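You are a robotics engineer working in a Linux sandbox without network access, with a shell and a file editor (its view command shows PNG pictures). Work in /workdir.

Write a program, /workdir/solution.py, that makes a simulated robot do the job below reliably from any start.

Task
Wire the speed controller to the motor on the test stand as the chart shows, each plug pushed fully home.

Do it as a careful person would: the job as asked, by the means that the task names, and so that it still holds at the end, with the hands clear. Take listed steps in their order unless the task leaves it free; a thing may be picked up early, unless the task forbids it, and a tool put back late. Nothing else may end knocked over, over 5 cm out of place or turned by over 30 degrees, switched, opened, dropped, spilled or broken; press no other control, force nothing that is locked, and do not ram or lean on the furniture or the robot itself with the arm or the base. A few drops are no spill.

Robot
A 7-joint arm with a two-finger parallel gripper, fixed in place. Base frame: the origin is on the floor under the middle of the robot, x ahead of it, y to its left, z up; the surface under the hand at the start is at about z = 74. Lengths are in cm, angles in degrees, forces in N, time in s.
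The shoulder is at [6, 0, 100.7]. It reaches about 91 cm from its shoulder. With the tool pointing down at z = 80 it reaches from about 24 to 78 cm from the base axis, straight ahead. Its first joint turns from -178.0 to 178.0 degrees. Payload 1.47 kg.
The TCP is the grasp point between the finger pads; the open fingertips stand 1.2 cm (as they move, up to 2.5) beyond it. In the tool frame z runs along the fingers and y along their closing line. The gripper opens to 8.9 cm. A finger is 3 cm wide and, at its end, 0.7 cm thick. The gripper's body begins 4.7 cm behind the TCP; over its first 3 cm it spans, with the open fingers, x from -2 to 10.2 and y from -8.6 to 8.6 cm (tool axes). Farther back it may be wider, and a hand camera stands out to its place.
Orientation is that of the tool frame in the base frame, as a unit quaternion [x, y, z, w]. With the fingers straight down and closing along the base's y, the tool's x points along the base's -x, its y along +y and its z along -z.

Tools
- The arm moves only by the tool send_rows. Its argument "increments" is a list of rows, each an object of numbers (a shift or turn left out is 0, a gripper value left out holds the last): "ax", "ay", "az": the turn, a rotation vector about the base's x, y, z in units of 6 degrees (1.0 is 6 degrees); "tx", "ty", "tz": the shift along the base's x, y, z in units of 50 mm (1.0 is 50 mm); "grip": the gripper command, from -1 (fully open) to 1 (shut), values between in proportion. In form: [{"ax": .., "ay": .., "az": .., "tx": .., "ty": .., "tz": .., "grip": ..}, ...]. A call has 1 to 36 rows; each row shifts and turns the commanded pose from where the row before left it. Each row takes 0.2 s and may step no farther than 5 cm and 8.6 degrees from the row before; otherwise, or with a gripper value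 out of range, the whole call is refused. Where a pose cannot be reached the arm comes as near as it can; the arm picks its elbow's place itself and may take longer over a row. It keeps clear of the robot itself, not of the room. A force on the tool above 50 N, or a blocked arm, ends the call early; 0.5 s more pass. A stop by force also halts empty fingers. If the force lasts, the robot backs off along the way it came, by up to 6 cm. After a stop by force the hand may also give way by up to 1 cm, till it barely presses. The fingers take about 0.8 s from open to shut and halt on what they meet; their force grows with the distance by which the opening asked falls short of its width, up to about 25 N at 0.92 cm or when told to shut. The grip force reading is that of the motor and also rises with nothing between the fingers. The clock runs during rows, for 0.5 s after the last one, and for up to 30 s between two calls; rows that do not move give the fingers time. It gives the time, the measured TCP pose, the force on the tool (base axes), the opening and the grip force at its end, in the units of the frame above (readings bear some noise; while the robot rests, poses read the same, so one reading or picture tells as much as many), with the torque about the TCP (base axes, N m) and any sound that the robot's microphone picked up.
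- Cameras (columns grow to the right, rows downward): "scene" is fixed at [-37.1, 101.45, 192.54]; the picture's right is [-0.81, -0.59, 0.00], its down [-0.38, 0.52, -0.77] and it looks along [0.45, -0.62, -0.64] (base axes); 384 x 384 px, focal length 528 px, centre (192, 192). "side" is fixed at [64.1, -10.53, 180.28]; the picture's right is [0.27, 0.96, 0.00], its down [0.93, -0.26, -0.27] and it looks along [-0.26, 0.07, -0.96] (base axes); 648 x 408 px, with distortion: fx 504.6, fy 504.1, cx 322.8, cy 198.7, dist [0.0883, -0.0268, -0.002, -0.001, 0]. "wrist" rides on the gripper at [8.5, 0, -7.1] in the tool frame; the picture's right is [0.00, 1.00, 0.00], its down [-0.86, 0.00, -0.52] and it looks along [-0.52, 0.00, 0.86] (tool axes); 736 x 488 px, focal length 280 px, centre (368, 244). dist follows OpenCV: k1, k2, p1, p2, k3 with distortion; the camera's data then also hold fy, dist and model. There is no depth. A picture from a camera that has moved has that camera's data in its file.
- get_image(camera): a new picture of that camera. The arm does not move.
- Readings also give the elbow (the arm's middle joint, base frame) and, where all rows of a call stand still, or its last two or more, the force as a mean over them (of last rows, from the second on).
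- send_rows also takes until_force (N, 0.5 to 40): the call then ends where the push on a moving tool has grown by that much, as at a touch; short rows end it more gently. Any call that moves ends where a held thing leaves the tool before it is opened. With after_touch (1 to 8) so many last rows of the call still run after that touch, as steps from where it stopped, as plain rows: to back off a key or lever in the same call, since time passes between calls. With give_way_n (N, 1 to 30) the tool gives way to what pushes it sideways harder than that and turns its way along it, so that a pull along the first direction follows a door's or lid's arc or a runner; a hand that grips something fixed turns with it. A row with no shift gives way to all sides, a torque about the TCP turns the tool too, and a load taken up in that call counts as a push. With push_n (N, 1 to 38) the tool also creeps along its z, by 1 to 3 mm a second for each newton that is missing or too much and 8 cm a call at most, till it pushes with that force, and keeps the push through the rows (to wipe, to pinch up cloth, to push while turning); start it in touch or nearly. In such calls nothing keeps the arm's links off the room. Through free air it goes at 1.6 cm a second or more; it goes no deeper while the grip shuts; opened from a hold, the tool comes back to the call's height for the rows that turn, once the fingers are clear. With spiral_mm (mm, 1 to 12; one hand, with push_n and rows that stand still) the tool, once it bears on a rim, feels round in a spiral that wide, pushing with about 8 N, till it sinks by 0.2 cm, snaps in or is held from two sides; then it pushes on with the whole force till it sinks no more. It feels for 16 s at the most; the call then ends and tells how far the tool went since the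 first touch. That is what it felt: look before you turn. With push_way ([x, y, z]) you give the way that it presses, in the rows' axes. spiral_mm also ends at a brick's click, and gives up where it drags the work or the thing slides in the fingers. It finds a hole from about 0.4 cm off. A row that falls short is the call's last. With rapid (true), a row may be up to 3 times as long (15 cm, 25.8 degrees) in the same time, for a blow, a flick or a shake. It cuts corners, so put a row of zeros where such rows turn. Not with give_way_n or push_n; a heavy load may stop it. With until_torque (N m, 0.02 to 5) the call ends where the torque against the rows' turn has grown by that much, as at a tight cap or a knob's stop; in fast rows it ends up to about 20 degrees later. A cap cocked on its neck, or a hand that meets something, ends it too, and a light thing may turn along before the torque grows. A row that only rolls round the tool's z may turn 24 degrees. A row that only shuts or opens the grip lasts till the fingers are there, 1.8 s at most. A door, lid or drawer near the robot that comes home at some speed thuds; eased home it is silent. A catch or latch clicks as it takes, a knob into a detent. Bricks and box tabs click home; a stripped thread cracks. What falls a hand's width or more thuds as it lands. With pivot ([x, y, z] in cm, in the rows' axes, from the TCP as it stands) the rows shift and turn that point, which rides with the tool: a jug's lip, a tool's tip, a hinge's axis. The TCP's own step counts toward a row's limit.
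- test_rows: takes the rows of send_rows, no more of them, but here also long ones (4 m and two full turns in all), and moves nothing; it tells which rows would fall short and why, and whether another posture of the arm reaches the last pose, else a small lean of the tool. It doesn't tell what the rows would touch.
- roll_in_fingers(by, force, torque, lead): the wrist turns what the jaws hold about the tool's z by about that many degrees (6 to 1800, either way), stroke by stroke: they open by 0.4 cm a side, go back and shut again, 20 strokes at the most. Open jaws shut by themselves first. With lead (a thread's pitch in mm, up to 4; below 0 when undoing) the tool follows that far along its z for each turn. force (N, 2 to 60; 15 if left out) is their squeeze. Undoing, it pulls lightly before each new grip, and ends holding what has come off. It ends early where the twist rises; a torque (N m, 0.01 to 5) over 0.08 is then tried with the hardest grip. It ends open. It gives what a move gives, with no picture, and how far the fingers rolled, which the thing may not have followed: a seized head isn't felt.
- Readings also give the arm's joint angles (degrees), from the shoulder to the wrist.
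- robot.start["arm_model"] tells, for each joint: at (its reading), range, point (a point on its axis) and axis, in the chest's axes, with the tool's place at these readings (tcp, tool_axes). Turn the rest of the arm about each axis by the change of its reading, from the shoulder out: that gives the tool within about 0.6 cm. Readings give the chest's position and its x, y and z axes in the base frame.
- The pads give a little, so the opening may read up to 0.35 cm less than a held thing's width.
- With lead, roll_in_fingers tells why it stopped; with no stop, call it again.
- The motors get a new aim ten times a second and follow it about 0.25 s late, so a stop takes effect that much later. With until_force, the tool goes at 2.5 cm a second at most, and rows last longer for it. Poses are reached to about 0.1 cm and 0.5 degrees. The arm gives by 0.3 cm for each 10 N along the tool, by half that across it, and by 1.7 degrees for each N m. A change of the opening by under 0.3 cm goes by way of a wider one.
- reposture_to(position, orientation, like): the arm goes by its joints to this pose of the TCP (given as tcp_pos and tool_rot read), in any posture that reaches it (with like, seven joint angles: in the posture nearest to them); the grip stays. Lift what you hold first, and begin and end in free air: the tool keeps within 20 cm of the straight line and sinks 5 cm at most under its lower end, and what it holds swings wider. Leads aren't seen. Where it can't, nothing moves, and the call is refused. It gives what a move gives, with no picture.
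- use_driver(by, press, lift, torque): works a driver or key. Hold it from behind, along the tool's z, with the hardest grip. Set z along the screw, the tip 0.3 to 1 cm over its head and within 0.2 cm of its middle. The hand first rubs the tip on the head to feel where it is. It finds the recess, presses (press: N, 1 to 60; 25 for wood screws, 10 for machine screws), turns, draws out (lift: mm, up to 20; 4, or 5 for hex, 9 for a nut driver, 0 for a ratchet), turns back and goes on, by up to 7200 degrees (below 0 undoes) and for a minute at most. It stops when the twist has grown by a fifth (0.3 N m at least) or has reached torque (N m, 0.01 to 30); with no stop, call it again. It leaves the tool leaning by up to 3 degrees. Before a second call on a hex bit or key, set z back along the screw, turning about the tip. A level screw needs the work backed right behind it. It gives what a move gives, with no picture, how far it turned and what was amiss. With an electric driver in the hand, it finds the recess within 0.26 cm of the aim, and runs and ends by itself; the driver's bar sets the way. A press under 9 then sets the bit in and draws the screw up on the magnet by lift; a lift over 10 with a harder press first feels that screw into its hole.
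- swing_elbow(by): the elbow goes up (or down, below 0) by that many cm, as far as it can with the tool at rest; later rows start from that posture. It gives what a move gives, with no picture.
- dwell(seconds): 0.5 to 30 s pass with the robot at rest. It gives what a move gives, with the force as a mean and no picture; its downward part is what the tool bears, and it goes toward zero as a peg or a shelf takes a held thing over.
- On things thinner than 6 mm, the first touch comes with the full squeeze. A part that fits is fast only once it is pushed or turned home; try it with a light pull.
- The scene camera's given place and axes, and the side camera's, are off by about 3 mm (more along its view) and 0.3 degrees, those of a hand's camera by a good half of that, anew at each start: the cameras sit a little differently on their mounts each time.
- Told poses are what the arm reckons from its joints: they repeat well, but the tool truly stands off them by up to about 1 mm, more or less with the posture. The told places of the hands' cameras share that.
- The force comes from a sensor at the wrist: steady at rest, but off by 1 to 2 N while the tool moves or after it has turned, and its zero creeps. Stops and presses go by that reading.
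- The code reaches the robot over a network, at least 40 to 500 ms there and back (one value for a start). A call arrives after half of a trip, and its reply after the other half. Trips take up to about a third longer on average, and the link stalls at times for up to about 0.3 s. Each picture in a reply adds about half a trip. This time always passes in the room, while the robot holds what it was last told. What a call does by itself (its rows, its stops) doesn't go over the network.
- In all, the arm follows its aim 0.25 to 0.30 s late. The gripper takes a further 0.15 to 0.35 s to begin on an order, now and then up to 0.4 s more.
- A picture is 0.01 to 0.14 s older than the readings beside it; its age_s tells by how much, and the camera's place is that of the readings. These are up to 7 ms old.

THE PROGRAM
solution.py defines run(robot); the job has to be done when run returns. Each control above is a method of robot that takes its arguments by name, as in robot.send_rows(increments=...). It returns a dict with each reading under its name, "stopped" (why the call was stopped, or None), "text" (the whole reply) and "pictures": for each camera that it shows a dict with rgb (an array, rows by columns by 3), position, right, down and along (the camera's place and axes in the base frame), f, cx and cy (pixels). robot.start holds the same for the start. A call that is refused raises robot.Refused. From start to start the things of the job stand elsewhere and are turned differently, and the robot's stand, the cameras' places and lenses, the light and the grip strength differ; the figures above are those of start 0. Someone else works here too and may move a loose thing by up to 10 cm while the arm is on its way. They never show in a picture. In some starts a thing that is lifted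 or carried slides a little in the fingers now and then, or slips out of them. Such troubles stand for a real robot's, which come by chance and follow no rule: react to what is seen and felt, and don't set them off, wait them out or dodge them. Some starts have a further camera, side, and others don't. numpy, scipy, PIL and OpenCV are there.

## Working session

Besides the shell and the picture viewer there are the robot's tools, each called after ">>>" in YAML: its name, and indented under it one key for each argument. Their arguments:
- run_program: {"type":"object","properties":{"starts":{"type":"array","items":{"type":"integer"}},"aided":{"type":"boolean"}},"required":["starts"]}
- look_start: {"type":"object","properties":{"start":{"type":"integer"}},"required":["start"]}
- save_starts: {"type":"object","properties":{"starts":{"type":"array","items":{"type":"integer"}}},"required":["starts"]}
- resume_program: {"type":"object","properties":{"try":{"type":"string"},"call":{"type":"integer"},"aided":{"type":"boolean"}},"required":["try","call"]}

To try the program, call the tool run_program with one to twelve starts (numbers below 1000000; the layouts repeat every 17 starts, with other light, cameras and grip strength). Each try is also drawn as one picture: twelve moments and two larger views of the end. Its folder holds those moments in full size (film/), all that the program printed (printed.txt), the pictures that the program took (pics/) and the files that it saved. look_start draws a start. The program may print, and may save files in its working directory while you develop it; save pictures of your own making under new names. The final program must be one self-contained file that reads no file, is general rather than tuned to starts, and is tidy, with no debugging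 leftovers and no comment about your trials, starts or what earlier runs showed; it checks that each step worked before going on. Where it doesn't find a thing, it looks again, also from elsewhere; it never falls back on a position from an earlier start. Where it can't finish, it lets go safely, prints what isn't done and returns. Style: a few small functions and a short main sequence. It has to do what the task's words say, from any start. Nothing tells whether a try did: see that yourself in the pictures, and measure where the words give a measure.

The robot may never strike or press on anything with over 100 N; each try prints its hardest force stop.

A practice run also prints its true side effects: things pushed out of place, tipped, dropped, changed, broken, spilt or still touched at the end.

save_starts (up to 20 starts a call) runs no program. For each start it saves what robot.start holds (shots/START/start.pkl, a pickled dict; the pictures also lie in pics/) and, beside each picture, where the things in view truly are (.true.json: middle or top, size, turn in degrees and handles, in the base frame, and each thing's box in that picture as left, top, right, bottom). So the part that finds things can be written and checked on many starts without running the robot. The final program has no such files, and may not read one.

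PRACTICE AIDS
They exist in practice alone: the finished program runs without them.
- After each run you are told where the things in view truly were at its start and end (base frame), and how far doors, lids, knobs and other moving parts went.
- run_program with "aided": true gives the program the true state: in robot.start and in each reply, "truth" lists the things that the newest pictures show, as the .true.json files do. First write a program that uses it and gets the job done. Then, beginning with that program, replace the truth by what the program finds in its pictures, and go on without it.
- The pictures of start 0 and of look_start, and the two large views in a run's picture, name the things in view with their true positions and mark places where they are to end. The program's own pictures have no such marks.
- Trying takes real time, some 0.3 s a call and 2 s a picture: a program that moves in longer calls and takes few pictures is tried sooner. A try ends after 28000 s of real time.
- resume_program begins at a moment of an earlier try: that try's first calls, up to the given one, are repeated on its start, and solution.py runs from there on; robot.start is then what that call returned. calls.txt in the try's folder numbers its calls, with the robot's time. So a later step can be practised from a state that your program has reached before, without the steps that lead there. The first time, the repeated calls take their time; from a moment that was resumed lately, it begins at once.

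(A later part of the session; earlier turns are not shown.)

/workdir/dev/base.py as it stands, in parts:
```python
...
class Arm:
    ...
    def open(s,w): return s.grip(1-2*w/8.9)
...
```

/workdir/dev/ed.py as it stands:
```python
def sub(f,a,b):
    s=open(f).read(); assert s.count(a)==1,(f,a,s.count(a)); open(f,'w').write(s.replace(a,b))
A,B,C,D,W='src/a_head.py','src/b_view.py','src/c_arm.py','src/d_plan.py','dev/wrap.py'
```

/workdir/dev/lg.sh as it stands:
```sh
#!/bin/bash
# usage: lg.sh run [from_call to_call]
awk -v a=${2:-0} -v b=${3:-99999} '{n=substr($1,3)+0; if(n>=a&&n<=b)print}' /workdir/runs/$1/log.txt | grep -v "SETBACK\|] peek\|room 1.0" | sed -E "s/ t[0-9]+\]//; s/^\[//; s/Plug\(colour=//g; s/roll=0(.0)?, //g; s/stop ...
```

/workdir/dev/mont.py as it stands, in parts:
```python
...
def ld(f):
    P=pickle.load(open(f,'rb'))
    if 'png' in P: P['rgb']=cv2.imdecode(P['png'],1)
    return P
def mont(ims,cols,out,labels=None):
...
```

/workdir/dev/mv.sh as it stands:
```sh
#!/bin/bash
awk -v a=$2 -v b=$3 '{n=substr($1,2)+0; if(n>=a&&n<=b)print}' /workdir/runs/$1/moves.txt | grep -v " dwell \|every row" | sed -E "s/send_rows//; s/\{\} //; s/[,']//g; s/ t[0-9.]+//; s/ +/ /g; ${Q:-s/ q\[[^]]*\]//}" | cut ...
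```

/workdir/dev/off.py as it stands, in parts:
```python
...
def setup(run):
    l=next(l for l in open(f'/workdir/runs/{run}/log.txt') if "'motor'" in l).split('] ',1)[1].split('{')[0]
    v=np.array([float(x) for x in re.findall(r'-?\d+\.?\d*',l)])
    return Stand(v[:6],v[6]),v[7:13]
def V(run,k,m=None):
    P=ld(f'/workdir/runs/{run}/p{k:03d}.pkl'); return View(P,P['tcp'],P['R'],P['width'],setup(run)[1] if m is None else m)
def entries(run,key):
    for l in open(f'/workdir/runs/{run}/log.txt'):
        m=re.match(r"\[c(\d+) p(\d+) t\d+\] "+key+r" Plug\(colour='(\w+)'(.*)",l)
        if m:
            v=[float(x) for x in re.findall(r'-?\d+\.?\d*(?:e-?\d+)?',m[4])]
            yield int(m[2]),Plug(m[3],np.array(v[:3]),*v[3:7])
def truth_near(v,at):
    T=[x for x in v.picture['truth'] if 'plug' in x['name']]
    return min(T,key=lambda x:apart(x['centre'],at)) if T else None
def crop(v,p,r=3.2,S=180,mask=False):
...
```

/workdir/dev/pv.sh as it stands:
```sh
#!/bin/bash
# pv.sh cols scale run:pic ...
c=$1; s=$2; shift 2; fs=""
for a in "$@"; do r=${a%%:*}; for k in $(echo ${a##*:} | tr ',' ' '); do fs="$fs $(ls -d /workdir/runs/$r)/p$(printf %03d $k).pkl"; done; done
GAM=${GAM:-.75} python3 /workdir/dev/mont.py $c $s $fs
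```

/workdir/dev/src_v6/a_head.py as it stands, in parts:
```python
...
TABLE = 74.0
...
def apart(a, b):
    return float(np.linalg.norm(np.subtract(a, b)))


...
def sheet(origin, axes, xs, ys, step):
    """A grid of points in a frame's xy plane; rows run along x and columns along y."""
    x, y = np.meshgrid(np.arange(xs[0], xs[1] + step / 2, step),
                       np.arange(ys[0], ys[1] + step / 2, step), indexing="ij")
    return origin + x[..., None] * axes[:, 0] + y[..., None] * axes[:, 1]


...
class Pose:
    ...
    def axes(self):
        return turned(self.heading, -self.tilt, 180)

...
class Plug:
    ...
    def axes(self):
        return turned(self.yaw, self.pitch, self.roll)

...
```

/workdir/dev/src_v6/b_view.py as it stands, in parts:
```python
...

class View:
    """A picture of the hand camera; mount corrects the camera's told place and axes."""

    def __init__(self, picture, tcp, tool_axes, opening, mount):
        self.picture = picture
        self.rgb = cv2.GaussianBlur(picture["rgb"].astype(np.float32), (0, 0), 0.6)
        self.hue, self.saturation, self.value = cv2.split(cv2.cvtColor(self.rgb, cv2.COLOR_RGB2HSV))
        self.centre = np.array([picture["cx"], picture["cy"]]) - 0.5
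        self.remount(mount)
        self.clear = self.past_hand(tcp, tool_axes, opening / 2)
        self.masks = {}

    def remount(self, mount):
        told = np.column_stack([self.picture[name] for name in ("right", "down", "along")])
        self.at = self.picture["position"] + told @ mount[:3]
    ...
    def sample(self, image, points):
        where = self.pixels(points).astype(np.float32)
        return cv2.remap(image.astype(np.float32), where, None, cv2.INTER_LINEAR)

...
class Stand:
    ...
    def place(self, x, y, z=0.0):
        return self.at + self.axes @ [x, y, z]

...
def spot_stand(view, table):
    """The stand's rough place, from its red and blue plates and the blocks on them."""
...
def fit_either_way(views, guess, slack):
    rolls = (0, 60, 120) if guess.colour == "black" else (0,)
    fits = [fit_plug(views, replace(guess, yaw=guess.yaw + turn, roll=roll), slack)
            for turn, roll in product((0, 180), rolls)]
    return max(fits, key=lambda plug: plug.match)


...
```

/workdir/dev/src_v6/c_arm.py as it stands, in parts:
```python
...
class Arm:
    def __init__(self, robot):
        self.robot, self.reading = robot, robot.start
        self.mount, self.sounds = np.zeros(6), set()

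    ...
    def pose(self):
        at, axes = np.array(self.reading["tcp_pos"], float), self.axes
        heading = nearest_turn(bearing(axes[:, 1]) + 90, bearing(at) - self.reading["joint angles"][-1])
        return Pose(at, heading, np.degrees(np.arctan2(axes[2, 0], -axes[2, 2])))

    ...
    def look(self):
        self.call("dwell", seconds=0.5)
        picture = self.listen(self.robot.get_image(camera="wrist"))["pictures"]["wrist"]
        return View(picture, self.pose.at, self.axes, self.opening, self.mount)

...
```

```bash
cd /workdir && cat runs/030_start80/log.txt; GAM=1 dev/pv.sh 2 1 030_start80:0,1,2,3; cat > /tmp/t3.py <<'E'
exec(open('/workdir/dev/off.py').read())
for k in range(5):
    view=V('030_start80',k,np.zeros(6))
    for name,y in (('red',-8.5-10),('blue',-8.5+10)):
        pts=sheet(np.array([61.1,y,74.8]),np.eye(3),(-3.9,-3.4),(-5,5),0.2)
        c=view.sample(view.rgb,pts).reshape(-1,3); c=np.median(c,axis=0)
        print(k,name,c,cv2.cvtColor(c[None,None],cv2.COLOR_RGB2HSV).ravel())
E
python3 /tmp/t3.py
```

```text
[c16 p4 t24] raised the test stand was not found
0 red [30.97 12.22  8.3 ] [10.38  0.73 30.97]
0 blue [22.01 24.5  27.52] [212.9    0.2   27.52]
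1 red [33.56 13.18  9.22] [ 9.76  0.73 33.56]
1 blue [21.23 24.11 26.89] [209.43   0.21  26.89]
2 red [31.24 12.2   8.7 ] [ 9.32  0.72 31.24]
2 blue [18.29 21.2  24.11] [210.05   0.24  24.11]
3 red [36.84 15.7  11.38] [10.18  0.69 36.84]
3 blue [20.98 23.89 27.15] [211.76   0.23  27.15]
4 red [35.84 17.61 13.59] [10.83  0.62 35.84]
4 blue [19.43 21.88 24.52] [211.08   0.21  24.52]
```

View /workdir/v/m.png

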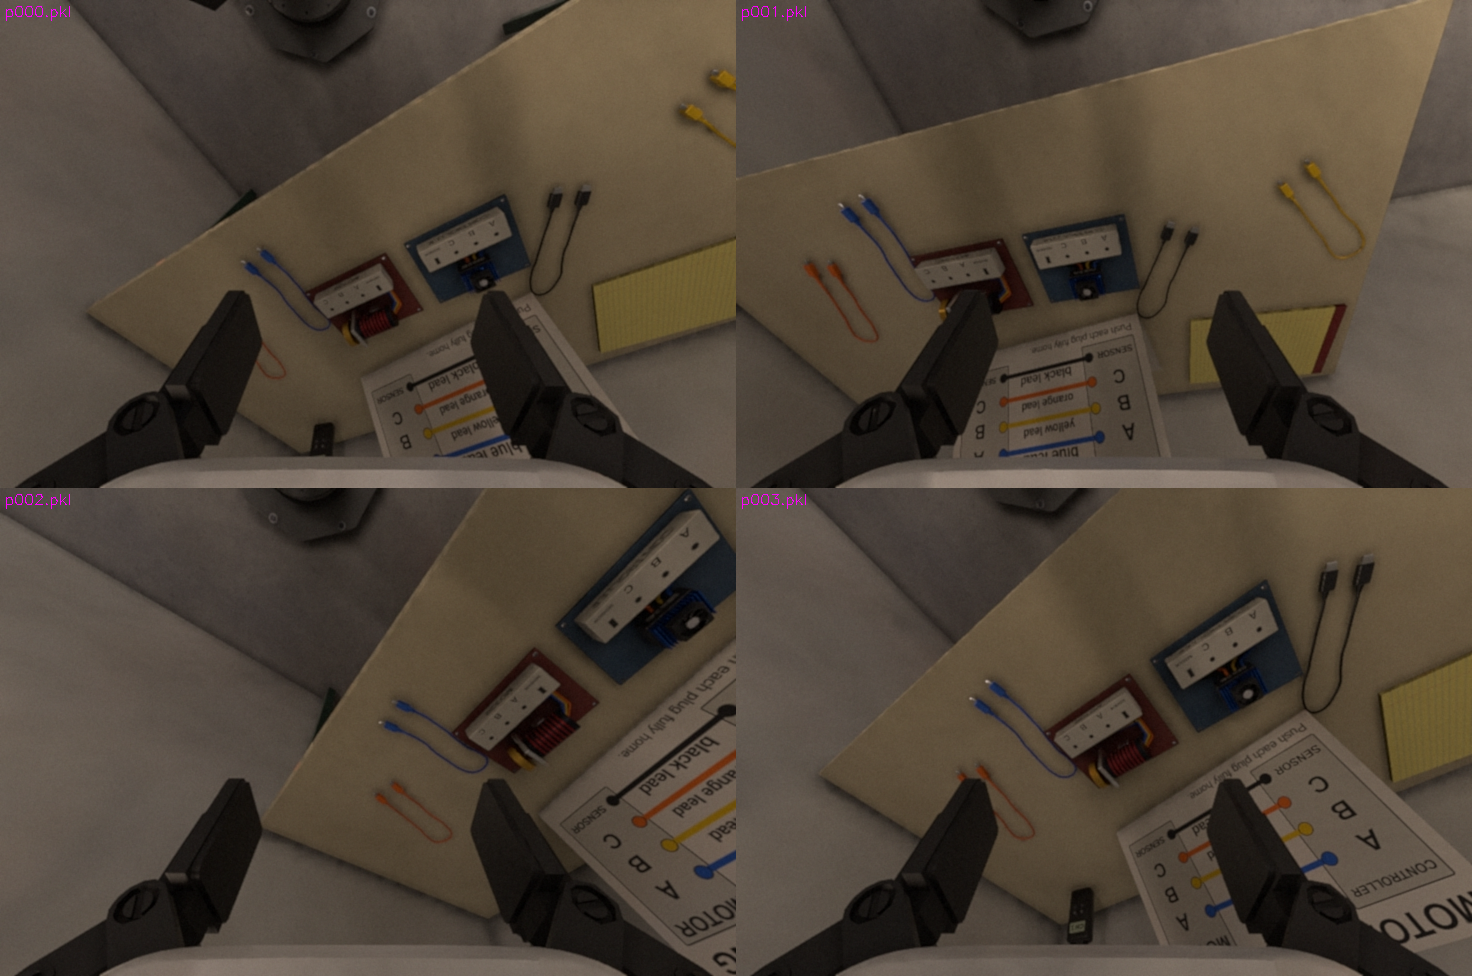

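>>> save_starts:
  starts: [80,200,201,202,203,204,205,206,207,208,209,210,211,212,213,214,215,216,217,218]

```text
shots/80: start.pkl, pics/000_scene.true.json, pics/000_wrist.true.json, pics/000_side.true.json
shots/200: start.pkl, pics/000_scene.true.json, pics/000_wrist.true.json, pics/000_side.true.json
shots/201: start.pkl, pics/000_scene.true.json, pics/000_wrist.true.json, pics/000_side.true.json
shots/202: start.pkl, pics/000_scene.true.json, pics/000_wrist.true.json, pics/000_side.true.json
shots/203: start.pkl, pics/000_scene.true.json, pics/000_wrist.true.json, pics/000_side.true.json
shots/204: start.pkl, pics/000_scene.true.json, pics/000_wrist.true.json, pics/000_side.true.json
shots/205: start.pkl, pics/000_scene.true.json, pics/000_wrist.true.json, pics/000_side.true.json
shots/206: start.pkl, pics/000_scene.true.json, pics/000_wrist.true.json, pics/000_side.true.json
shots/207: start.pkl, pics/000_scene.true.json, pics/000_wrist.true.json, pics/000_side.true.json
shots/208: start.pkl, pics/000_scene.true.json, pics/000_wrist.true.json, pics/000_side.true.json
shots/209: start.pkl, pics/000_scene.true.json, pics/000_wrist.true.json, pics/000_side.true.json
shots/210: start.pkl, pics/000_scene.true.json, pics/000_wrist.true.json, pics/000_side.true.json
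shots/211: start.pkl, pics/000_scene.true.json, pics/000_wrist.true.json, pics/000_side.true.json
shots/212: start.pkl, pics/000_scene.true.json, pics/000_wrist.true.json, pics/000_side.true.json
shots/213: start.pkl, pics/000_scene.true.json, pics/000_wrist.true.json, pics/000_side.true.json
shots/214: start.pkl, pics/000_scene.true.json, pics/000_wrist.true.json, pics/000_side.true.json
shots/215: start.pkl, pics/000_scene.true.json, pics/000_wrist.true.json, pics/000_side.true.json
shots/216: start.pkl, pics/000_scene.true.json, pics/000_wrist.true.json, pics/000_side.true.json
shots/217: start.pkl, pics/000_scene.true.json, pics/000_wrist.true.json, pics/000_side.true.json
shots/218: start.pkl, pics/000_scene.true.json, pics/000_wrist.true.json, pics/000_side.true.json
```

>>> save_starts:
  starts: [219,220,221,222,223,224,225,226,227,228,229,230,231,232,233,234,235,236,237,238]

```text
shots/219: start.pkl, pics/000_scene.true.json, pics/000_wrist.true.json, pics/000_side.true.json
shots/220: start.pkl, pics/000_scene.true.json, pics/000_wrist.true.json, pics/000_side.true.json
shots/221: start.pkl, pics/000_scene.true.json, pics/000_wrist.true.json, pics/000_side.true.json
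shots/222: start.pkl, pics/000_scene.true.json, pics/000_wrist.true.json, pics/000_side.true.json
shots/223: start.pkl, pics/000_scene.true.json, pics/000_wrist.true.json, pics/000_side.true.json
shots/224: start.pkl, pics/000_scene.true.json, pics/000_wrist.true.json, pics/000_side.true.json
shots/225: start.pkl, pics/000_scene.true.json, pics/000_wrist.true.json, pics/000_side.true.json
shots/226: start.pkl, pics/000_scene.true.json, pics/000_wrist.true.json, pics/000_side.true.json
shots/227: start.pkl, pics/000_scene.true.json, pics/000_wrist.true.json, pics/000_side.true.json
shots/228: start.pkl, pics/000_scene.true.json, pics/000_wrist.true.json, pics/000_side.true.json
shots/229: start.pkl, pics/000_scene.true.json, pics/000_wrist.true.json, pics/000_side.true.json
shots/230: start.pkl, pics/000_scene.true.json, pics/000_wrist.true.json, pics/000_side.true.json
shots/231: start.pkl, pics/000_scene.true.json, pics/000_wrist.true.json, pics/000_side.true.json
shots/232: start.pkl, pics/000_scene.true.json, pics/000_wrist.true.json, pics/000_side.true.json
shots/233: start.pkl, pics/000_scene.true.json, pics/000_wrist.true.json, pics/000_side.true.json
shots/234: start.pkl, pics/000_scene.true.json, pics/000_wrist.true.json, pics/000_side.true.json
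shots/235: start.pkl, pics/000_scene.true.json, pics/000_wrist.true.json, pics/000_side.true.json
shots/236: start.pkl, pics/000_scene.true.json, pics/000_wrist.true.json, pics/000_side.true.json
shots/237: start.pkl, pics/000_scene.true.json, pics/000_wrist.true.json, pics/000_side.true.json
shots/238: start.pkl, pics/000_scene.true.json, pics/000_wrist.true.json, pics/000_side.true.json
```

>>> save_starts:
  starts: [239,240,241,242,243,244,245,246,247,248,249,250,251,252,253,254,255,256,257,258]

```text
shots/239: start.pkl, pics/000_scene.true.json, pics/000_wrist.true.json, pics/000_side.true.json
shots/240: start.pkl, pics/000_scene.true.json, pics/000_wrist.true.json, pics/000_side.true.json
shots/241: start.pkl, pics/000_scene.true.json, pics/000_wrist.true.json, pics/000_side.true.json
shots/242: start.pkl, pics/000_scene.true.json, pics/000_wrist.true.json, pics/000_side.true.json
shots/243: start.pkl, pics/000_scene.true.json, pics/000_wrist.true.json, pics/000_side.true.json
shots/244: start.pkl, pics/000_scene.true.json, pics/000_wrist.true.json, pics/000_side.true.json
shots/245: start.pkl, pics/000_scene.true.json, pics/000_wrist.true.json, pics/000_side.true.json
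shots/246: start.pkl, pics/000_scene.true.json, pics/000_wrist.true.json, pics/000_side.true.json
shots/247: start.pkl, pics/000_scene.true.json, pics/000_wrist.true.json, pics/000_side.true.json
shots/248: start.pkl, pics/000_scene.true.json, pics/000_wrist.true.json, pics/000_side.true.json
shots/249: start.pkl, pics/000_scene.true.json, pics/000_wrist.true.json, pics/000_side.true.json
shots/250: start.pkl, pics/000_scene.true.json, pics/000_wrist.true.json, pics/000_side.true.json
shots/251: start.pkl, pics/000_scene.true.json, pics/000_wrist.true.json, pics/000_side.true.json
shots/252: start.pkl, pics/000_scene.true.json, pics/000_wrist.true.json, pics/000_side.true.json
shots/253: start.pkl, pics/000_scene.true.json, pics/000_wrist.true.json, pics/000_side.true.json
shots/254: start.pkl, pics/000_scene.true.json, pics/000_wrist.true.json, pics/000_side.true.json
shots/255: start.pkl, pics/000_scene.true.json, pics/000_wrist.true.json, pics/000_side.true.json
shots/256: start.pkl, pics/000_scene.true.json, pics/000_wrist.true.json, pics/000_side.true.json
shots/257: start.pkl, pics/000_scene.true.json, pics/000_wrist.true.json, pics/000_side.true.json
shots/258: start.pkl, pics/000_scene.true.json, pics/000_wrist.true.json, pics/000_side.true.json
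```

```bash
cd /workdir && cat > /tmp/t4.py <<'E'
exec(open('/workdir/dev/off.py').read())
import os
def ch(c): return f"{c[1]:4.0f} {c[0]/c[1]:.2f} {c[2]/c[1]:.2f}"
for run in sorted(os.listdir('/workdir/runs')):
    if run[:3] not in('023','024','030') or run=='030_start80': continue
    st,m=setup(run); out=[]
    v=V(run,1); rgb=v.rgb
    blk=np.median(v.sample(rgb,sheet(st.place(0,0,3),st.axes,(-1.2,1.2),(5,16),.2)).reshape(-1,3),axis=0)
    tab=np.median(v.sample(rgb,sheet(st.at,st.axes,(-12,-7),(-16,16),.2)).reshape(-1,3),axis=0)
    hs=np.array([np.median(ld(f'/workdir/runs/{run}/p{k:03d}.pkl')['rgb'][-14:,200:540].reshape(-1,3),axis=0) for k in range(0,60,4)])
    r=hs/hs[:,1:2]
    print(run[9:].ljust(4),'blk',ch(blk),'| tab/blk',ch(tab/blk*100),'| hand/blk',ch(np.median(hs,axis=0)/blk*100),r.std(axis=0)[::2])
E
python3 /tmp/t4.py
```

```text
34   blk   87 1.09 0.90 | tab/blk   83 1.05 0.87 | hand/blk   90 1.03 1.03 [0.03 0.04]
35   blk  119 1.02 0.91 | tab/blk   89 1.05 0.88 | hand/blk  132 0.99 1.07 [0.01 0.02]
36   blk  109 1.01 0.89 | tab/blk   83 1.04 0.87 | hand/blk  114 0.98 1.05 [0.01 0.02]
37   blk  165 1.00 0.96 | tab/blk   92 1.04 0.90 | hand/blk   90 1.00 1.01 [0.01 0.03]
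39   blk   86 1.01 0.92 | tab/blk   80 1.05 0.87 | hand/blk  100 1.00 1.05 [0.01 0.03]
41   blk  133 1.02 0.94 | tab/blk   94 1.04 0.88 | hand/blk  106 0.99 1.04 [0.01 0.02]
42   blk  140 1.00 0.96 | tab/blk   82 1.05 0.87 | hand/blk   92 1.00 1.05 [0.01 0.02]
43   blk  186 0.96 1.00 | tab/blk   86 1.04 0.89 | hand/blk   92 0.99 1.04 [0.01 0.03]
44   blk   96 1.03 0.87 | tab/blk   86 1.05 0.87 | hand/blk   85 0.97 1.05 [0.02 0.03]
46   blk   83 1.04 0.92 | tab/blk   79 1.05 0.87 | hand/blk  115 0.98 1.07 [0.01 0.02]
47   blk  111 0.98 0.96 | tab/blk   80 1.05 0.87 | hand/blk  102 0.99 1.07 [0.01 0.02]
48   blk  133 0.98 0.96 | tab/blk   83 1.05 0.88 | hand/blk   97 0.99 1.03 [0.01 0.03]
52   blk  152 1.07 0.93 | tab/blk   92 1.05 0.89 | hand/blk   80 1.00 1.01 [0.01 0.02]
53   blk  124 1.00 0.91 | tab/blk   85 1.05 0.88 | hand/blk   85 0.98 1.05 [0.01 0.03]
55   blk  136 0.96 0.98 | tab/blk   88 1.05 0.88 | hand/blk  110 1.00 1.06 [0.   0.02]
56   blk  134 1.03 0.90 | tab/blk   88 1.05 0.87 | hand/blk   91 0.98 1.04 [0.01 0.03]
57   blk  148 1.00 0.97 | tab/blk   87 1.04 0.88 | hand/blk  101 0.98 1.06 [0.01 0.02]
58   blk   92 0.97 1.00 | tab/blk   84 1.05 0.87 | hand/blk   99 0.99 1.04 [0.01 0.03]
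62   blk  127 1.01 0.97 | tab/blk   84 1.05 0.87 | hand/blk   79 1.00 1.00 [0.01 0.03]
64   blk  159 0.94 1.00 | tab/blk   81 1.05 0.87 | hand/blk   89 1.00 1.04 [0.01 0.02]
66   blk   81 1.06 0.90 | tab/blk   97 1.04 0.89 | hand/blk  128 0.99 1.06 [0.01 0.02]
67   blk  163 0.99 0.94 | tab/blk   91 1.04 0.89 | hand/blk   94 0.99 1.04 [0.01 0.04]
70   blk  116 1.04 0.90 | tab/blk   76 1.05 0.87 | hand/blk   91 0.99 1.06 [0.01 0.03]
75   blk  153 1.01 0.92 | tab/blk   96 1.04 0.89 | hand/blk  100 1.00 1.02 [0.01 0.04]
103  blk  131 0.98 0.98 | tab/blk   93 1.05 0.89 | hand/blk   82 1.00 1.01 [0.01 0.03]
120  blk  118 1.02 0.88 | tab/blk   86 1.05 0.88 | hand/blk   81 1.02 1.04 [0.01 0.02]
68   blk  105 1.00 0.92 | tab/blk   82 1.05 0.87 | hand/blk   81 1.01 1.01 [0.02 0.04]
71   blk  168 0.97 0.98 | tab/blk   89 1.04 0.89 | hand/blk   89 1.00 1.04 [0.01 0.03]
73   blk  164 1.00 0.94 | tab/blk   89 1.05 0.87 | hand/blk   93 1.00 1.03 [0.01 0.03]
74   blk  157 0.96 1.03 | tab/blk   78 1.05 0.88 | hand/blk   79 0.99 1.01 [0.01 0.03]
76   blk  157 1.02 0.92 | tab/blk   80 1.05 0.88 | hand/blk  118 1.00 1.07 [0.01 0.03]
77   blk  164 1.01 0.94 | tab/blk   87 1.04 0.87 | hand/blk   84 1.01 0.97 [0.02 0.05]
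78   blk  129 0.97 0.92 | tab/blk   92 1.05 0.89 | hand/blk  104 1.00 1.05 [0.01 0.03]
79   blk  178 0.98 0.96 | tab/blk   94 1.04 0.89 | hand/blk  101 0.99 1.05 [0.01 0.03]
82   blk  143 1.04 0.92 | tab/blk   88 1.04 0.88 | hand/blk   97 0.99 1.05 [0.01 0.04]
```

```bash
cd /workdir && cat > /tmp/t5.py <<'E'
exec(open('/workdir/dev/off.py').read())
import os
R=[]
for s in [80]+list(range(200,259)):
    S=pickle.load(open(f'/workdir/shots/{s}/start.pkl','rb')); P=S['pictures']['wrist']; rgb=P['rgb'].astype('f4')
    v=View(P,np.array(S['tcp_pos']),Rotation.from_quat(S['tool_rot']).as_matrix(),8.88,np.zeros(6))
    xs=[46,41,46,46,46,61,46,51,46,46,56,51,61,51,46,56,56][s%17]
    pts=sheet(np.array([xs,0,74.]),np.eye(3),(-21,-7),(-40,30),.5); ok=v.sample(v.clear,pts)>.9
    tab=np.median(v.sample(v.rgb,pts)[ok],axis=0)/[1.045,1,.88]
    h=np.median(v.rgb[-14:,200:540].reshape(-1,3),axis=0)
    g=rgb[...,1]; noise=np.median(abs(v.sample(g-cv2.blur(g,(5,5)),pts)[ok]))
    sharp=np.percentile(abs(cv2.Laplacian(cv2.GaussianBlur(g,(0,0),.8),cv2.CV_32F)),99.5)/np.percentile(abs(cv2.Laplacian(cv2.GaussianBlur(g,(0,0),2.5),cv2.CV_32F)),99.5)
    R.append((s,s%17,tab[1],tab[0]/tab[1],tab[2]/tab[1],h[1],h[0]/h[1],h[2]/h[1],100*noise/tab[1],sharp))
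R=np.array(R)
for name,key in (('warm',R[:,3]/R[:,4]),('bright',R[:,2]),('green',R[:,3]*R[:,4]),('noise',R[:,8]),('sharp',R[:,9])):
    o=np.argsort(key); print(name); print(R[np.r_[o[:3],o[-4:]]])
E
python3 /tmp/t5.py
```

```text
warm
[[218.    14.   130.21   0.87   1.07 184.6    0.87   1.13   0.73   4.31]
 [233.    12.   156.5    0.93   1.03 193.46   0.92   1.08   0.76   5.62]
 [227.     6.   118.     0.96   1.03 148.02   0.96   1.08   0.9    8.22]
 [209.     5.    75.24   1.09   0.88 129.27   1.05   0.98   0.5    4.91]
 [207.     3.   101.15   1.09   0.86 152.31   1.08   0.92   0.46   9.16]
 [248.    10.   121.24   1.08   0.85 173.29   1.06   0.92   0.51   5.04]
 [ 80.    12.    76.99   1.14   0.84 136.78   1.13   0.9    0.88   4.54]]
bright
[[209.     5.    75.24   1.09   0.88 129.27   1.05   0.98   0.5    4.91]
 [ 80.    12.    76.99   1.14   0.84 136.78   1.13   0.9    0.88   4.54]
 [212.     8.    79.58   1.01   0.88  98.34   0.99   0.94   1.01   6.4 ]
 [249.    11.   142.36   1.     0.95 171.49   1.     0.99   0.72   5.9 ]
 [253.    15.   143.61   1.     0.94 167.82   0.99   0.99   0.57   8.5 ]
 [251.    13.   149.24   0.94   0.98 153.27   0.93   1.01   0.45   6.94]
 [233.    12.   156.5    0.93   1.03 193.46   0.92   1.08   0.76   5.62]]
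green
[[212.     8.    79.58   1.01   0.88  98.34   0.99   0.94   1.01   6.4 ]
 [200.    13.   101.65   1.01   0.89 143.99   1.     0.94   0.42   9.9 ]
 [256.     1.   131.17   1.02   0.89 131.97   1.01   0.94   0.9    8.7 ]
 [206.     2.   124.42   0.99   0.98 163.1    0.98   1.04   0.45   7.02]
 [255.     0.    87.71   1.03   0.94  79.22   1.04   0.98   0.77   5.55]
 [244.     6.    89.71   1.06   0.93 110.57   1.03   0.99   0.84   6.88]
 [227.     6.   118.     0.96   1.03 148.02   0.96   1.08   0.9    8.22]]
noise
[[247.     9.   127.79   1.     0.96 154.     0.99   1.02   0.27   6.83]
 [231.    10.   124.87   0.96   0.95 114.66   0.95   0.98   0.27   6.28]
 [228.     7.   122.08   1.     0.93 152.3    0.99   0.99   0.29   5.07]
 [222.     1.    98.62   0.99   0.95 126.38   0.98   0.98   1.19   5.77]
 [245.     7.    80.16   1.05   0.88  67.33   1.04   0.93   1.23   6.38]
 [210.     6.    99.17   0.97   0.96 118.19   0.96   1.03   1.25   5.89]
 [204.     0.    87.66   1.01   0.9  112.01   1.     0.95   1.37   5.65]]
sharp
[[218.    14.   130.21   0.87   1.07 184.6    0.87   1.13   0.73   4.31]
 [216.    12.   121.23   1.01   0.91 154.38   1.     0.98   0.73   4.43]
 [226.     5.   106.47   1.     0.95 142.89   0.99   1.01   0.33   4.48]
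 [202.    15.   130.28   0.98   0.95 170.4    0.97   1.01   0.69   9.96]
 [237.    16.    97.03   1.04   0.9  124.26   1.02   0.95   0.68  10.18]
 [201.    14.   122.23   0.99   0.94 164.17   0.98   0.99   0.54  10.52]
 [223.     2.   100.79   0.96   0.98 134.46   0.95   1.02   0.75  11.07]]
```

```bash
cd /workdir && python3 - <<'E'
exec(open('dev/ed.py').read())
sub(B,'''class View:
    """A picture of the hand camera; mount corrects the camera's told place and axes."""

    def __init__(self, picture, tcp, tool_axes, opening, mount):
        self.picture = picture
        self.rgb = cv2.GaussianBlur(picture["rgb"].astype(np.float32), (0, 0), 0.6)
''','''def light_in(rgb):
    """A picture's tint, from the hand's white body at its lower edge, times its brightness."""
    white = np.median(np.array_split(rgb[-14:], 3, axis=1)[1], axis=(0, 1)) + 1
    return white / white[1] * (np.median(rgb[..., 1]) + 1) / 105


class View:
    """A picture of the hand camera; mount corrects the camera's told place and axes, and light its colours."""

    def __init__(self, picture, tcp, tool_axes, opening, mount, light):
        self.picture = picture
        self.rgb = cv2.GaussianBlur((picture["rgb"] / light).astype(np.float32), (0, 0), 0.6)
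''')
sub(C,'''self.mount, self.sounds = np.zeros(6), set()''','''self.mount, self.lights, self.sounds = np.zeros(6), [], set()''')
sub(C,'''        return View(picture, self.pose.at, self.axes, self.opening, self.mount)''','''        self.lights.append(light_in(picture["rgb"]))
        return View(picture, self.pose.at, self.axes, self.opening, self.mount, np.mean(self.lights, axis=0))''')
sub('dev/off.py','''def V(run,k,m=None):''','''import functools
@functools.cache
def LI(run,k): return light_in(ld(f'/workdir/runs/{run}/p{k:03d}.pkl')['rgb'])
def V(run,k,m=None,raw=False):''')
sub('dev/off.py','''if m is None else m)''','''if m is None else m,1 if raw else np.mean([LI(run,j) for j in range(min(k,30)+1)],axis=0))''')
E
python3 - <<'E'
exec(open('/workdir/dev/off.py').read())
import os
for run in sorted(os.listdir('/workdir/runs')):
    if run[:3] in('024','030'):
        st=spot_stand(V(run,0,np.zeros(6)),TABLE)
        print(run[9:],LI(run,0),np.mean([LI(run,j) for j in range(5 if run.endswith('80') else 30)],axis=0),st and st.at[:2])
E
grep -n "50 N\|blocked\|above" runs/030_start103/moves.txt | cut -c1-260 | head -5; grep "gap\|pushed\|higher" runs/030_start120/log.txt | cut -c1-90 | sed -E 's/ t[0-9]+\]//' | head -44 | paste - - 
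```

```text
52 [1.29 1.21 1.19] [1.19 1.13 1.09] [41.  -3.7]
53 [0.9  0.9  0.86] [0.9  0.91 0.86] [46.   -3.53]
55 [1.11 1.16 1.2 ] [1.   1.05 1.07] [ 46.   -18.55]
56 [0.93 0.91 0.85] [1.07 1.06 0.99] [61.2   1.71]
57 [0.97 0.97 0.98] [0.98 0.99 0.99] [45.9  -8.32]
58 [0.66 0.7  0.75] [0.68 0.7  0.73] [ 50.9 -13.6]
62 [1.03 1.03 1.04] [0.92 0.91 0.91] [ 51.   -13.42]
64 [1.04 1.11 1.16] [1.09 1.16 1.2 ] [51.    1.75]
66 [0.83 0.8  0.77] [0.82 0.79 0.75] [ 56.15 -18.45]
67 [1.13 1.14 1.12] [1.17 1.19 1.15] [55.8  -3.44]
70 [0.93 0.9  0.86] [0.93 0.91 0.85] [46.2  -3.57]
75 [1.16 1.15 1.1 ] [1.2  1.19 1.13] [ 51.05 -13.37]
103 [1.09 1.11 1.14] [1.03 1.05 1.07] [41.   -3.45]
120 [0.87 0.87 0.8 ] [1.   0.98 0.89] [40.9  -3.33]
68 [0.88 0.88 0.85] [0.78 0.78 0.72] [46.2  -3.52]
71 [1.12 1.16 1.18] [1.09 1.13 1.13] [ 46.4  -18.63]
73 [1.04 1.04 1.04] [1.23 1.23 1.2 ] [60.9   1.98]
74 [1.1  1.16 1.26] [1.04 1.09 1.15] [46.2  -8.53]
76 [1.24 1.24 1.22] [1.31 1.29 1.27] [46.    1.65]
77 [1.22 1.21 1.15] [1.24 1.22 1.13] [46.34 -3.67]
78 [0.86 0.9  0.89] [0.96 0.99 0.95] [55.71 -8.65]
79 [1.36 1.39 1.41] [1.3  1.33 1.32] [ 51.1  -13.52]
80 [0.81 0.72 0.66] [0.8  0.72 0.65] [61.3  -8.69]
82 [1.16 1.11 1.06] [1.15 1.11 1.05] [46.2  -8.43]
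[c112 p18 pushed ('motor', 'sensor') [ 0.08 -0.04 -1.05] True	[c114 p19 gap ('motor', 'sensor') -0.37
[c118 p19 higher 1.72 False	[c120 p20 gap ('motor', 'sensor') -0.12
[c225 p39 pushed ('motor', 'sensor') [ 0.04 -0.38 -1.19] True	[c227 p40 gap ('motor', 'sensor') -0.45
[c231 p40 higher 1.68 False	[c233 p41 gap ('motor', 'sensor') -0.10
[c333 p58 pushed ('motor', 'sensor') [ 0.09 -0.48 -1.1 ] True	[c335 p59 gap ('motor', 'sensor') -0.35
[c339 p59 higher 1.68 False	[c341 p60 gap ('motor', 'sensor') -0.05
[c444 p77 pushed ('motor', 'sensor') [ 0.08 -0.56 -1.11] True	[c446 p78 gap ('motor', 'sensor') -0.32
[c450 p78 higher 1.68 False	[c452 p79 gap ('motor', 'sensor') -0.05
[c574 p97 pushed ('controller', 'sensor') [ 0.02 -0.02 -0.94] True	[c576 p98 gap ('controller', 'sensor') 0
[c637 p106 pushed ('motor', 'A') [ 0.2  -0.03 -1.06] True	[c639 p107 gap ('motor', 'A') -0.02
[c708 p118 pushed ('motor', 'A') [ 0.21 -0.03 -1.12] True	[c710 p119 gap ('motor', 'A') -0.25
[c714 p119 higher 1.08 False	[c716 p120 gap ('motor', 'A') 0
[c787 p131 pushed ('motor', 'A') [ 0.23 -0.02 -1.14] True	[c789 p132 gap ('motor', 'A') -0.05
[c865 p145 pushed ('motor', 'A') [ 0.31 -0.02 -1.1 ] True	[c867 p146 gap ('motor', 'A') -0.02
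[c951 p156 pushed ('controller', 'A') [ 0.13  0.06 -1.39] True	[c953 p157 gap ('controller', 'A') -0.77
[c957 p157 higher 1.08 False	[c959 p158 gap ('controller', 'A') -0.5
[c1001 p163 pushed ('motor', 'C') [0.01 0.02 0.51] False	[c1047 p168 pushed ('motor', 'C') [ 0.12 -0.04 -0.98] True
[c1049 p169 gap ('motor', 'C') -0.02	[c1335 p206 pushed ('controller', 'C') [ 0.14  0.06 -1.06] True
[c1337 p207 gap ('controller', 'C') -0.07	[c1381 p213 pushed ('controller', 'B') [ 0.12  0.01 -1.04] True
[c1383 p214 gap ('controller', 'B') -0.02	[c1422 p219 pushed ('motor', 'B') [ 0.03 -0.02 -0.98] True
[c1424 p220 gap ('motor', 'B') 0	
```

```bash
cd /workdir && grep -v "changed by as much" runs/030_start103/moves.txt | grep "stopped" | cut -c1-260 | head -5; W=100 dev/lg.sh 030_start120 125 215; W=100 dev/lg.sh 030_start120 644 700;  W=100 dev/lg.sh 030_start120 720 900 | grep "guess\|exam\|raised"
```

```text
c207 send_rows 10 {'push_n': 9, 'spiral_mm': 5, 'push_way': [0, 0, -1]} t434.9 [43.66, -16.0, 85.1] F[-0.6, -3.9, 1.7] w1.07 q[-104, -7, 72, 170, -22, -32, -169]  stopped in row 1: the force on the tool passed its limit at 54 N (the readings are from after the

c125 p20 ===== black 1
c130 p21 guesses [[17.19 12.68] -3 0.53]
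c138 p23 examined black  -0.45 -15.90 roll=-9.56 0.21 [18.46 12.52 1.04]
c143 p24 guesses [[15.05 12.66] 188 0.61 [-3.91 3.98] 279 0.51 [-4.51 11.15] 113 0.45]
c150 p26 examined black  392.14 -73.54 roll=63.56 0.37 [15.26 12.69 1.24]
c159 p28 examined black  113.71 4.13 roll=-0.78 0.46 [-4.38 11.1 0.7 ]
c168 p30 examined black  278.44 12.63 roll=-28.94 0.44 [-3.46 3.67 0.7 ]
c173 p31 guesses [[-4.7  11.37] 94 0.49 [-0.57 18.91] 178 0.48]
c181 p33 examined black  357.48 -13.85 roll=96.82 0.17 [-1.37 19.13 0.97]
c187 p35 examined black  293.99 -16.21 roll=11.24 0.42 [-4.51 11.55 1.1 ]
c192 p36 guesses [[-3.62 17.54] 85 0.51]
c199 p38 examined black  82.98 31.34 roll=31.93 0.48 [-3.31 18.47 0.75]
c209 p38 HEARD [heard: pop]

c644 p107 ===== blue 1
c648 p108 guesses [[-0.07 -19.97] 352 0.71]
c655 p110 examined blue  351.64 7.18 0.50 [0.02 -19.94 0.69]
c661 p111 guesses [[0.02 -19.92] 351 0.63]
c668 p113 examined blue  351.46 6.81 0.56 [-0.02 -19.95 0.68]
c673 p114 guesses [[-0.13 -20.03] -6 0.65]
c680 p116 examined blue  -9.06 7.49 0.48 [-0.01 -19.94 0.7 ]
c686 p117 guesses []
c694 p117 HEARD [heard: pop]
c722 p120 raised the robot refused a move it found no way there; nothing moved
c728 p121 guesses [[-6.91 -27.1 ] 304 0.72]
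c735 p123 examined blue  302.23 6.19 0.52 [-6.84 -27.08 0.68]
c740 p124 guesses [[-6.89 -27.09] 304 0.76]
c747 p126 examined blue  302.57 5.56 0.40 [-6.83 -27.08 0.67]
c752 p127 guesses [[-6.96 -27.09] 302 0.70]
c759 p129 examined blue  302.21 6.27 0.53 [-6.85 -27.08 0.68]
c765 p130 guesses []
c795 p132 raised the robot refused a move it found no way there; nothing moved
c801 p133 guesses [[-7.23 -30.49] 294 0.72]
c808 p135 examined blue  292.61 5.78 0.55 [-7.15 -30.47 0.67]
c813 p136 guesses [[-7.18 -30.54] 294 0.73]
c820 p138 examined blue  292.61 6.05 0.52 [-7.15 -30.45 0.67]
c825 p139 guesses [[-6.86 -31.56] 292 0.74 [-7.26 -30.49] 292 0.70]
c832 p141 examined blue  292.63 6.46 0.55 [-7.15 -30.45 0.68]
c838 p143 examined blue  293.28 2.20 0.50 [-7.12 -30.54 0.7 ]
c843 p144 guesses []
c876 p147 guesses [[-8.33 2.6 ] 89 0.54]
c883 p149 examined blue  101.01 -0.46 0.71 [-8.52 4.4 0.75]
c891 p149 raised the blue plug is not in the fingers
c899 p150 guesses [[-7.46 1.11] 109 0.70]
```

```bash
cd /workdir && Q='s/x/x/' dev/mv.sh 030_start103 196 212 | cut -c1-200; python3 - <<'E'
exec(open('/workdir/dev/off.py').read())
run='030_start120'; ims=[]
for k,p in entries(run,'examined'):
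    if k in (110,123,135):
        for j in (k-1,k):
            v=V(run,j,raw=True); ims+=[crop(v,p),crop(v,p,mask=True),crop(V(run,j),p,mask=True)]
        vs=[V(run,k-1),V(run,k)]; print(k,p.match,fit_either_way(vs,p,(1,1,1,20,20,0)).match)
mont(ims,6,'/workdir/v/a.png')
E
CROP=150,0,630,330 dev/pv.sh 3 1.1 030_start120:21,42,61
```

```text
c197 pic 32 [([29.0 -19.1 74.8] -164.0 97)]
c198 18 {until_force: 8} [27.08 -14.73 86.0] F[-0.1 0.3 0.1] w1.13 q[-26 -17 -12 151 2 65 -165] 
c200 pic 33 [([26.5 -14.0 83.0] -143.0 62)]
c202 12 [38.94 -11.7 82.52] F[-0.4 0.1 0.4] w1.13 q[-30 -10 0 177 -22 -23 -171] 
c204 1 [38.87 -11.79 82.52] F[-0.3 0.0 0.1] w1.13 q[-31 -9 0 178 -23 -25 -172] 
c205 24 {until_force: 3} [38.92 -11.76 81.15] F[-0.3 0.0 1.0] w1.13 q[-40 -3 11 177 -18 -30 -176] stopped in row 17: the force on the tool changed by 
c206 16 {until_force: 9} [39.02 -11.8 81.1] F[-1.4 -0.3 6.1] w1.13 q[-41 -2 13 177 -17 -31 -176] 
c207 10 {push_n: 9 spiral_mm: 5 push_way: [0 0 -1]} [43.66 -16.0 85.1] F[-0.6 -3.9 1.7] w1.07 q[-104 -7 72 170 -22 -32 -169] stopped in row 1: the for
c208 2 {until_force: 10} [43.59 -15.91 85.28] F[-0.2 0.1 0.0] w1.07 q[-106 -8 74 170 -26 -33 -166] 
c209 24 {until_force: 21} [43.75 -16.04 83.82] F[-0.5 -0.6 2.3] w1.07 q[-133 -23 98 167 -38 -44 -149] stopped in row 24: the force on the tool changed
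c210 12 [43.63 -15.94 86.05] F[-0.2 0.0 -0.1] w1.07 q[-120 -19 79 165 -52 -39 -140] 
c212 6 {until_force: 8} [39.06 -14.57 97.03] F[0.1 -0.1 -0.2] w1.07 q[-127 -35 75 120 -137 -67 -51] 
110 0.5 0.6553916766820329
123 0.52 0.6658029673250937
135 0.55 0.6780843923046576
```

View /workdir/v/a.png

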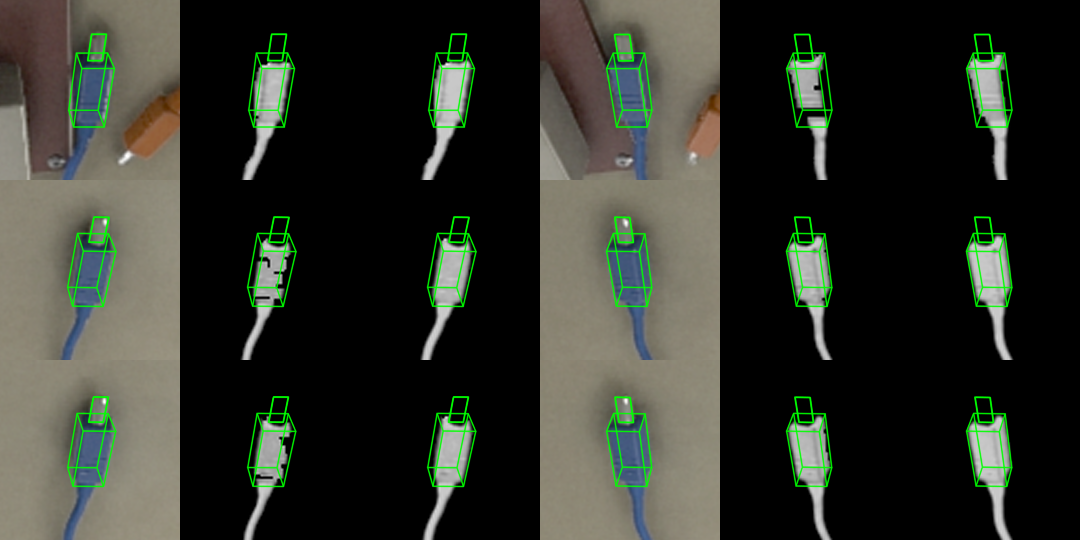

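View /workdir/v/m.png

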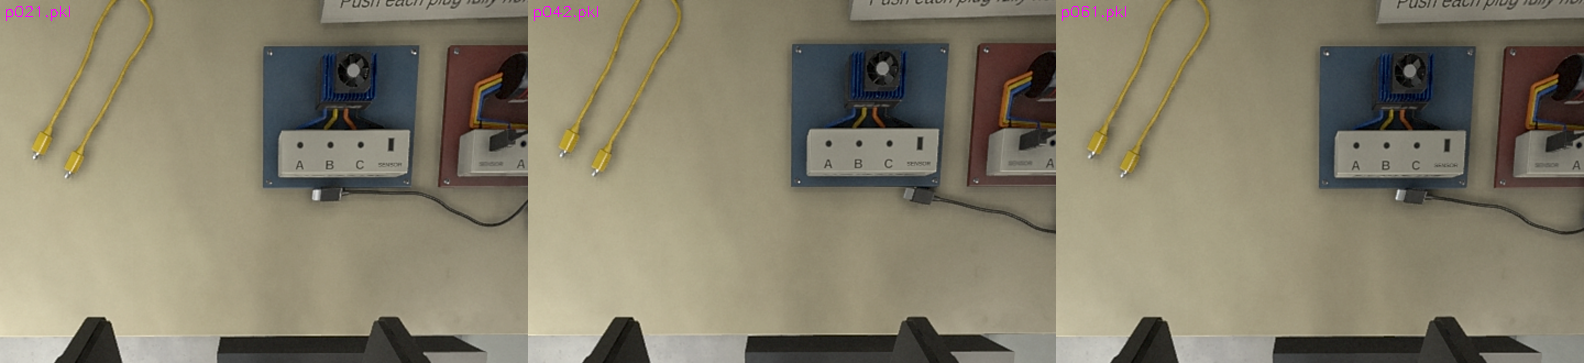

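```bash
cd /workdir && python3 - <<'E'
import re,os
rows=[]
for run in sorted(os.listdir('runs')):
    if run[:3] not in('023','024','027','030'): continue
    L=open(f'runs/{run}/log.txt').read().split('\n'); M={int(l.split()[0][1:]):l for l in open(f'runs/{run}/moves.txt') if ' q[' in l}
    for i,l in enumerate(L):
        m=re.search(r'heading (\S+) (\S+)',l)
        if m and float(m[2])<19.5:
            r=next((x for x in L[i+1:i+3] if ' rim ' in x),None); p=next((x for x in L[i+1:i+6] if 'pushed' in x),'')
            if r:
                c=int(r.split()[0][2:]); q=re.search(r'q\[(.*?)\]',M[c])[1].replace(',','')
                rows.append((float(m[2]),run[2:3]+'_'+run[9:],round(float(m[1])),q,re.sub(r"[(),']",'',p.partition('pushed')[2]).replace('ontroller','').replace('otor','')))
for r in sorted(rows)[:42]: print(*r)
print(len(rows))
E
python3 - <<'E'
exec(open('/workdir/dev/off.py').read())
run='030_start120'; ims=[]; st,_=setup(run)
for k,p in entries(run,'examined'):
    t=truth_near(V(run,k),p.at)
    if p.colour=='black' and p.match<.6 and t and apart(t['centre'],p.at)<1.2 and len(ims)<16:
        vs=[V(run,k-1),V(run,k)]; q=fit_either_way(vs,p,(1,1,1,20,20,30)); print(k,p.match,q.match,q.at,q.yaw,t['centre'],t['yaw']-90)
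        for v in vs: ims+=[crop(v,q),crop(v,q,mask=True)]
mont(ims,8,'/workdir/v/a.png')
E
```

```text
13.63 3_35 180 36 -14 -37 163 -134 10 -52  c C [ 0.2   0.12 -1.07] True
13.73 0_103 -165 -22 -14 41 162 137 8 51  c C [ 0.18  0.07 -1.04] True
13.73 0_120 -165 61 -12 -56 181 6 -28 161  c C [ 0.14  0.06 -1.06] True
13.75 4_52 -165 -24 -14 43 162 138 9 50  c C [ 0.23  0.03 -0.95] True
13.81 4_52 180 41 -14 -30 166 -137 20 -36  c B [ 0.3   0.   -0.97] True
13.93 0_120 180 22 -12 -9 164 -141 17 -29  c B [ 0.12  0.01 -1.04] True
13.94 0_103 180 42 -14 -30 166 -138 21 -35  c B [ 0.11  0.03 -1.04] True
14.56 7_69 -150 -26 -17 50 164 138 22 43  c A [ 0.16  0.03 -1.14] True
14.61 7_86 -150 -22 -15 45 164 141 21 38  c A [ 0.1   0.12 -1.01] True
14.62 3_35 180 45 -15 -39 164 -122 14 -56  c B [ 0.26  0.1  -0.96] True
14.66 3_35 -150 -31 -18 56 165 138 23 44  c A [ 0.1   0.08 -0.92] True
15.22 0_103 165 41 -25 -81 160 -134 10 -78  m A [ 0.15 -0.05 -1.09] True
15.25 0_103 165 42 -32 -84 162 -129 16 -88  m A [ 0.16 -0.03 -1.  ] True
15.34 0_103 165 -40 -3 11 177 -18 -30 -176  m A [ 5.31 -4.75  2.93] False
15.35 0_103 165 -61 -4 32 177 -20 -30 -173  m A [ 0.1  -0.03 -0.47] False
15.39 0_120 -150 89 -23 -70 176 29 -26 134  c A [ 0.13  0.06 -1.39] True
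15.41 0_103 -150 -125 9 145 155 150 2 20  c A [ 0.18  0.1  -1.07] True
15.41 4_52 -150 -25 -14 52 162 127 14 56  c A [ 0.09  0.03 -0.67] False
15.41 7_52 -150 -26 -15 54 162 124 14 59  c A [ 0.18  0.1  -0.95] True
15.49 7_69 150 25 -15 -53 161 -126 14 -58  m A [ 0.14 -0.11 -1.03] True
15.57 7_86 150 26 -14 -55 161 -125 14 -59  m A [ 0.13 -0.01 -0.99] True
16.01 7_52 -180 59 -40 -79 172 50 -29 98  m A [ 0.22  0.   -1.08] True
16.06 0_120 -180 -12 -10 -4 160 118 9 48  m A [ 0.31 -0.02 -1.1 ] True
16.06 0_120 -180 45 -24 -75 176 12 -20 133  m A [ 0.23 -0.02 -1.14] True
16.11 0_120 -180 -35 -10 19 161 116 13 51  m A [ 0.2  -0.03 -1.06] True
16.11 0_120 -180 45 -24 -75 176 11 -20 134  m A [ 0.21 -0.03 -1.12] True
16.12 3_35 -180 -54 -13 39 162 112 17 58  m A [ 0.17  0.02 -0.99] True
16.3 4_52 -180 -28 -9 12 160 118 12 49  m A [ 0.26 -0.03 -0.96] True
16.31 4_52 -180 -50 -11 34 161 115 16 54  m A [ 0.26 -0.03 -0.99] True
16.63 3_35 165 -52 1 14 174 -26 -30 -176  m B [ 0.22  0.03 -0.97] True
16.65 4_52 165 -27 -1 -11 174 -28 -29 -175  m B [ 0.22 -0.1  -0.96] True
16.68 0_103 165 -24 -1 -14 174 -28 -28 -175  m B [ 0.15 -0.01 -1.03] True
16.72 0_120 165 -25 0 -13 174 -27 -28 -175  m B [ 0.03 -0.02 -0.98] True
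17.74 0_120 150 -69 -3 42 173 0 -26 -176  m C [0.01 0.02 0.51] False
17.76 3_48 -165 -61 -14 78 156 148 18 41  c A [ 0.21  0.06 -1.03] True
17.95 4_57 180 75 -20 -82 157 -126 16 -69  c B [ 0.21 -0.06 -0.98] True
17.98 0_74 180 76 -17 -82 156 -129 14 -64  c B [ 0.2   0.03 -1.03] True
18.1 3_36 180 67 -6 -56 156 -143 18 -31  c B [ 0.32  0.08 -1.03] True
18.12 4_55 -180 91 -16 -91 171 26 -30 147  c A [ 0.2   0.07 -1.06] True
18.15 0_82 -165 -60 -22 82 157 123 17 74  c A [ 0.09  0.02 -1.07] True
18.15 3_36 180 24 -3 -12 154 -145 15 -26  c B [ 0.29  0.07 -0.81] True
18.21 0_82 180 76 -20 -83 156 -125 16 -70  c B [ 0.15  0.04 -1.04] True
87
28 0.46 0.453576953629794 [36.56  7.71 74.56] 294.81932538367266 [36.2, 8.3, 74.8] -87.0
35 0.42 0.4282068483190174 [36.65  7.72 75.06] 473.870488844781 [36.2, 8.3, 74.8] -87.0
44 0.45 0.5417054849643589 [35.86  0.16 74.68] 438.6303235177684 [35.8, 0.8, 74.6] -100.0
49 0.46 0.6060104540327905 [35.83  0.15 74.72] 439.9830507089685 [35.8, 0.8, 74.6] -100.0
```

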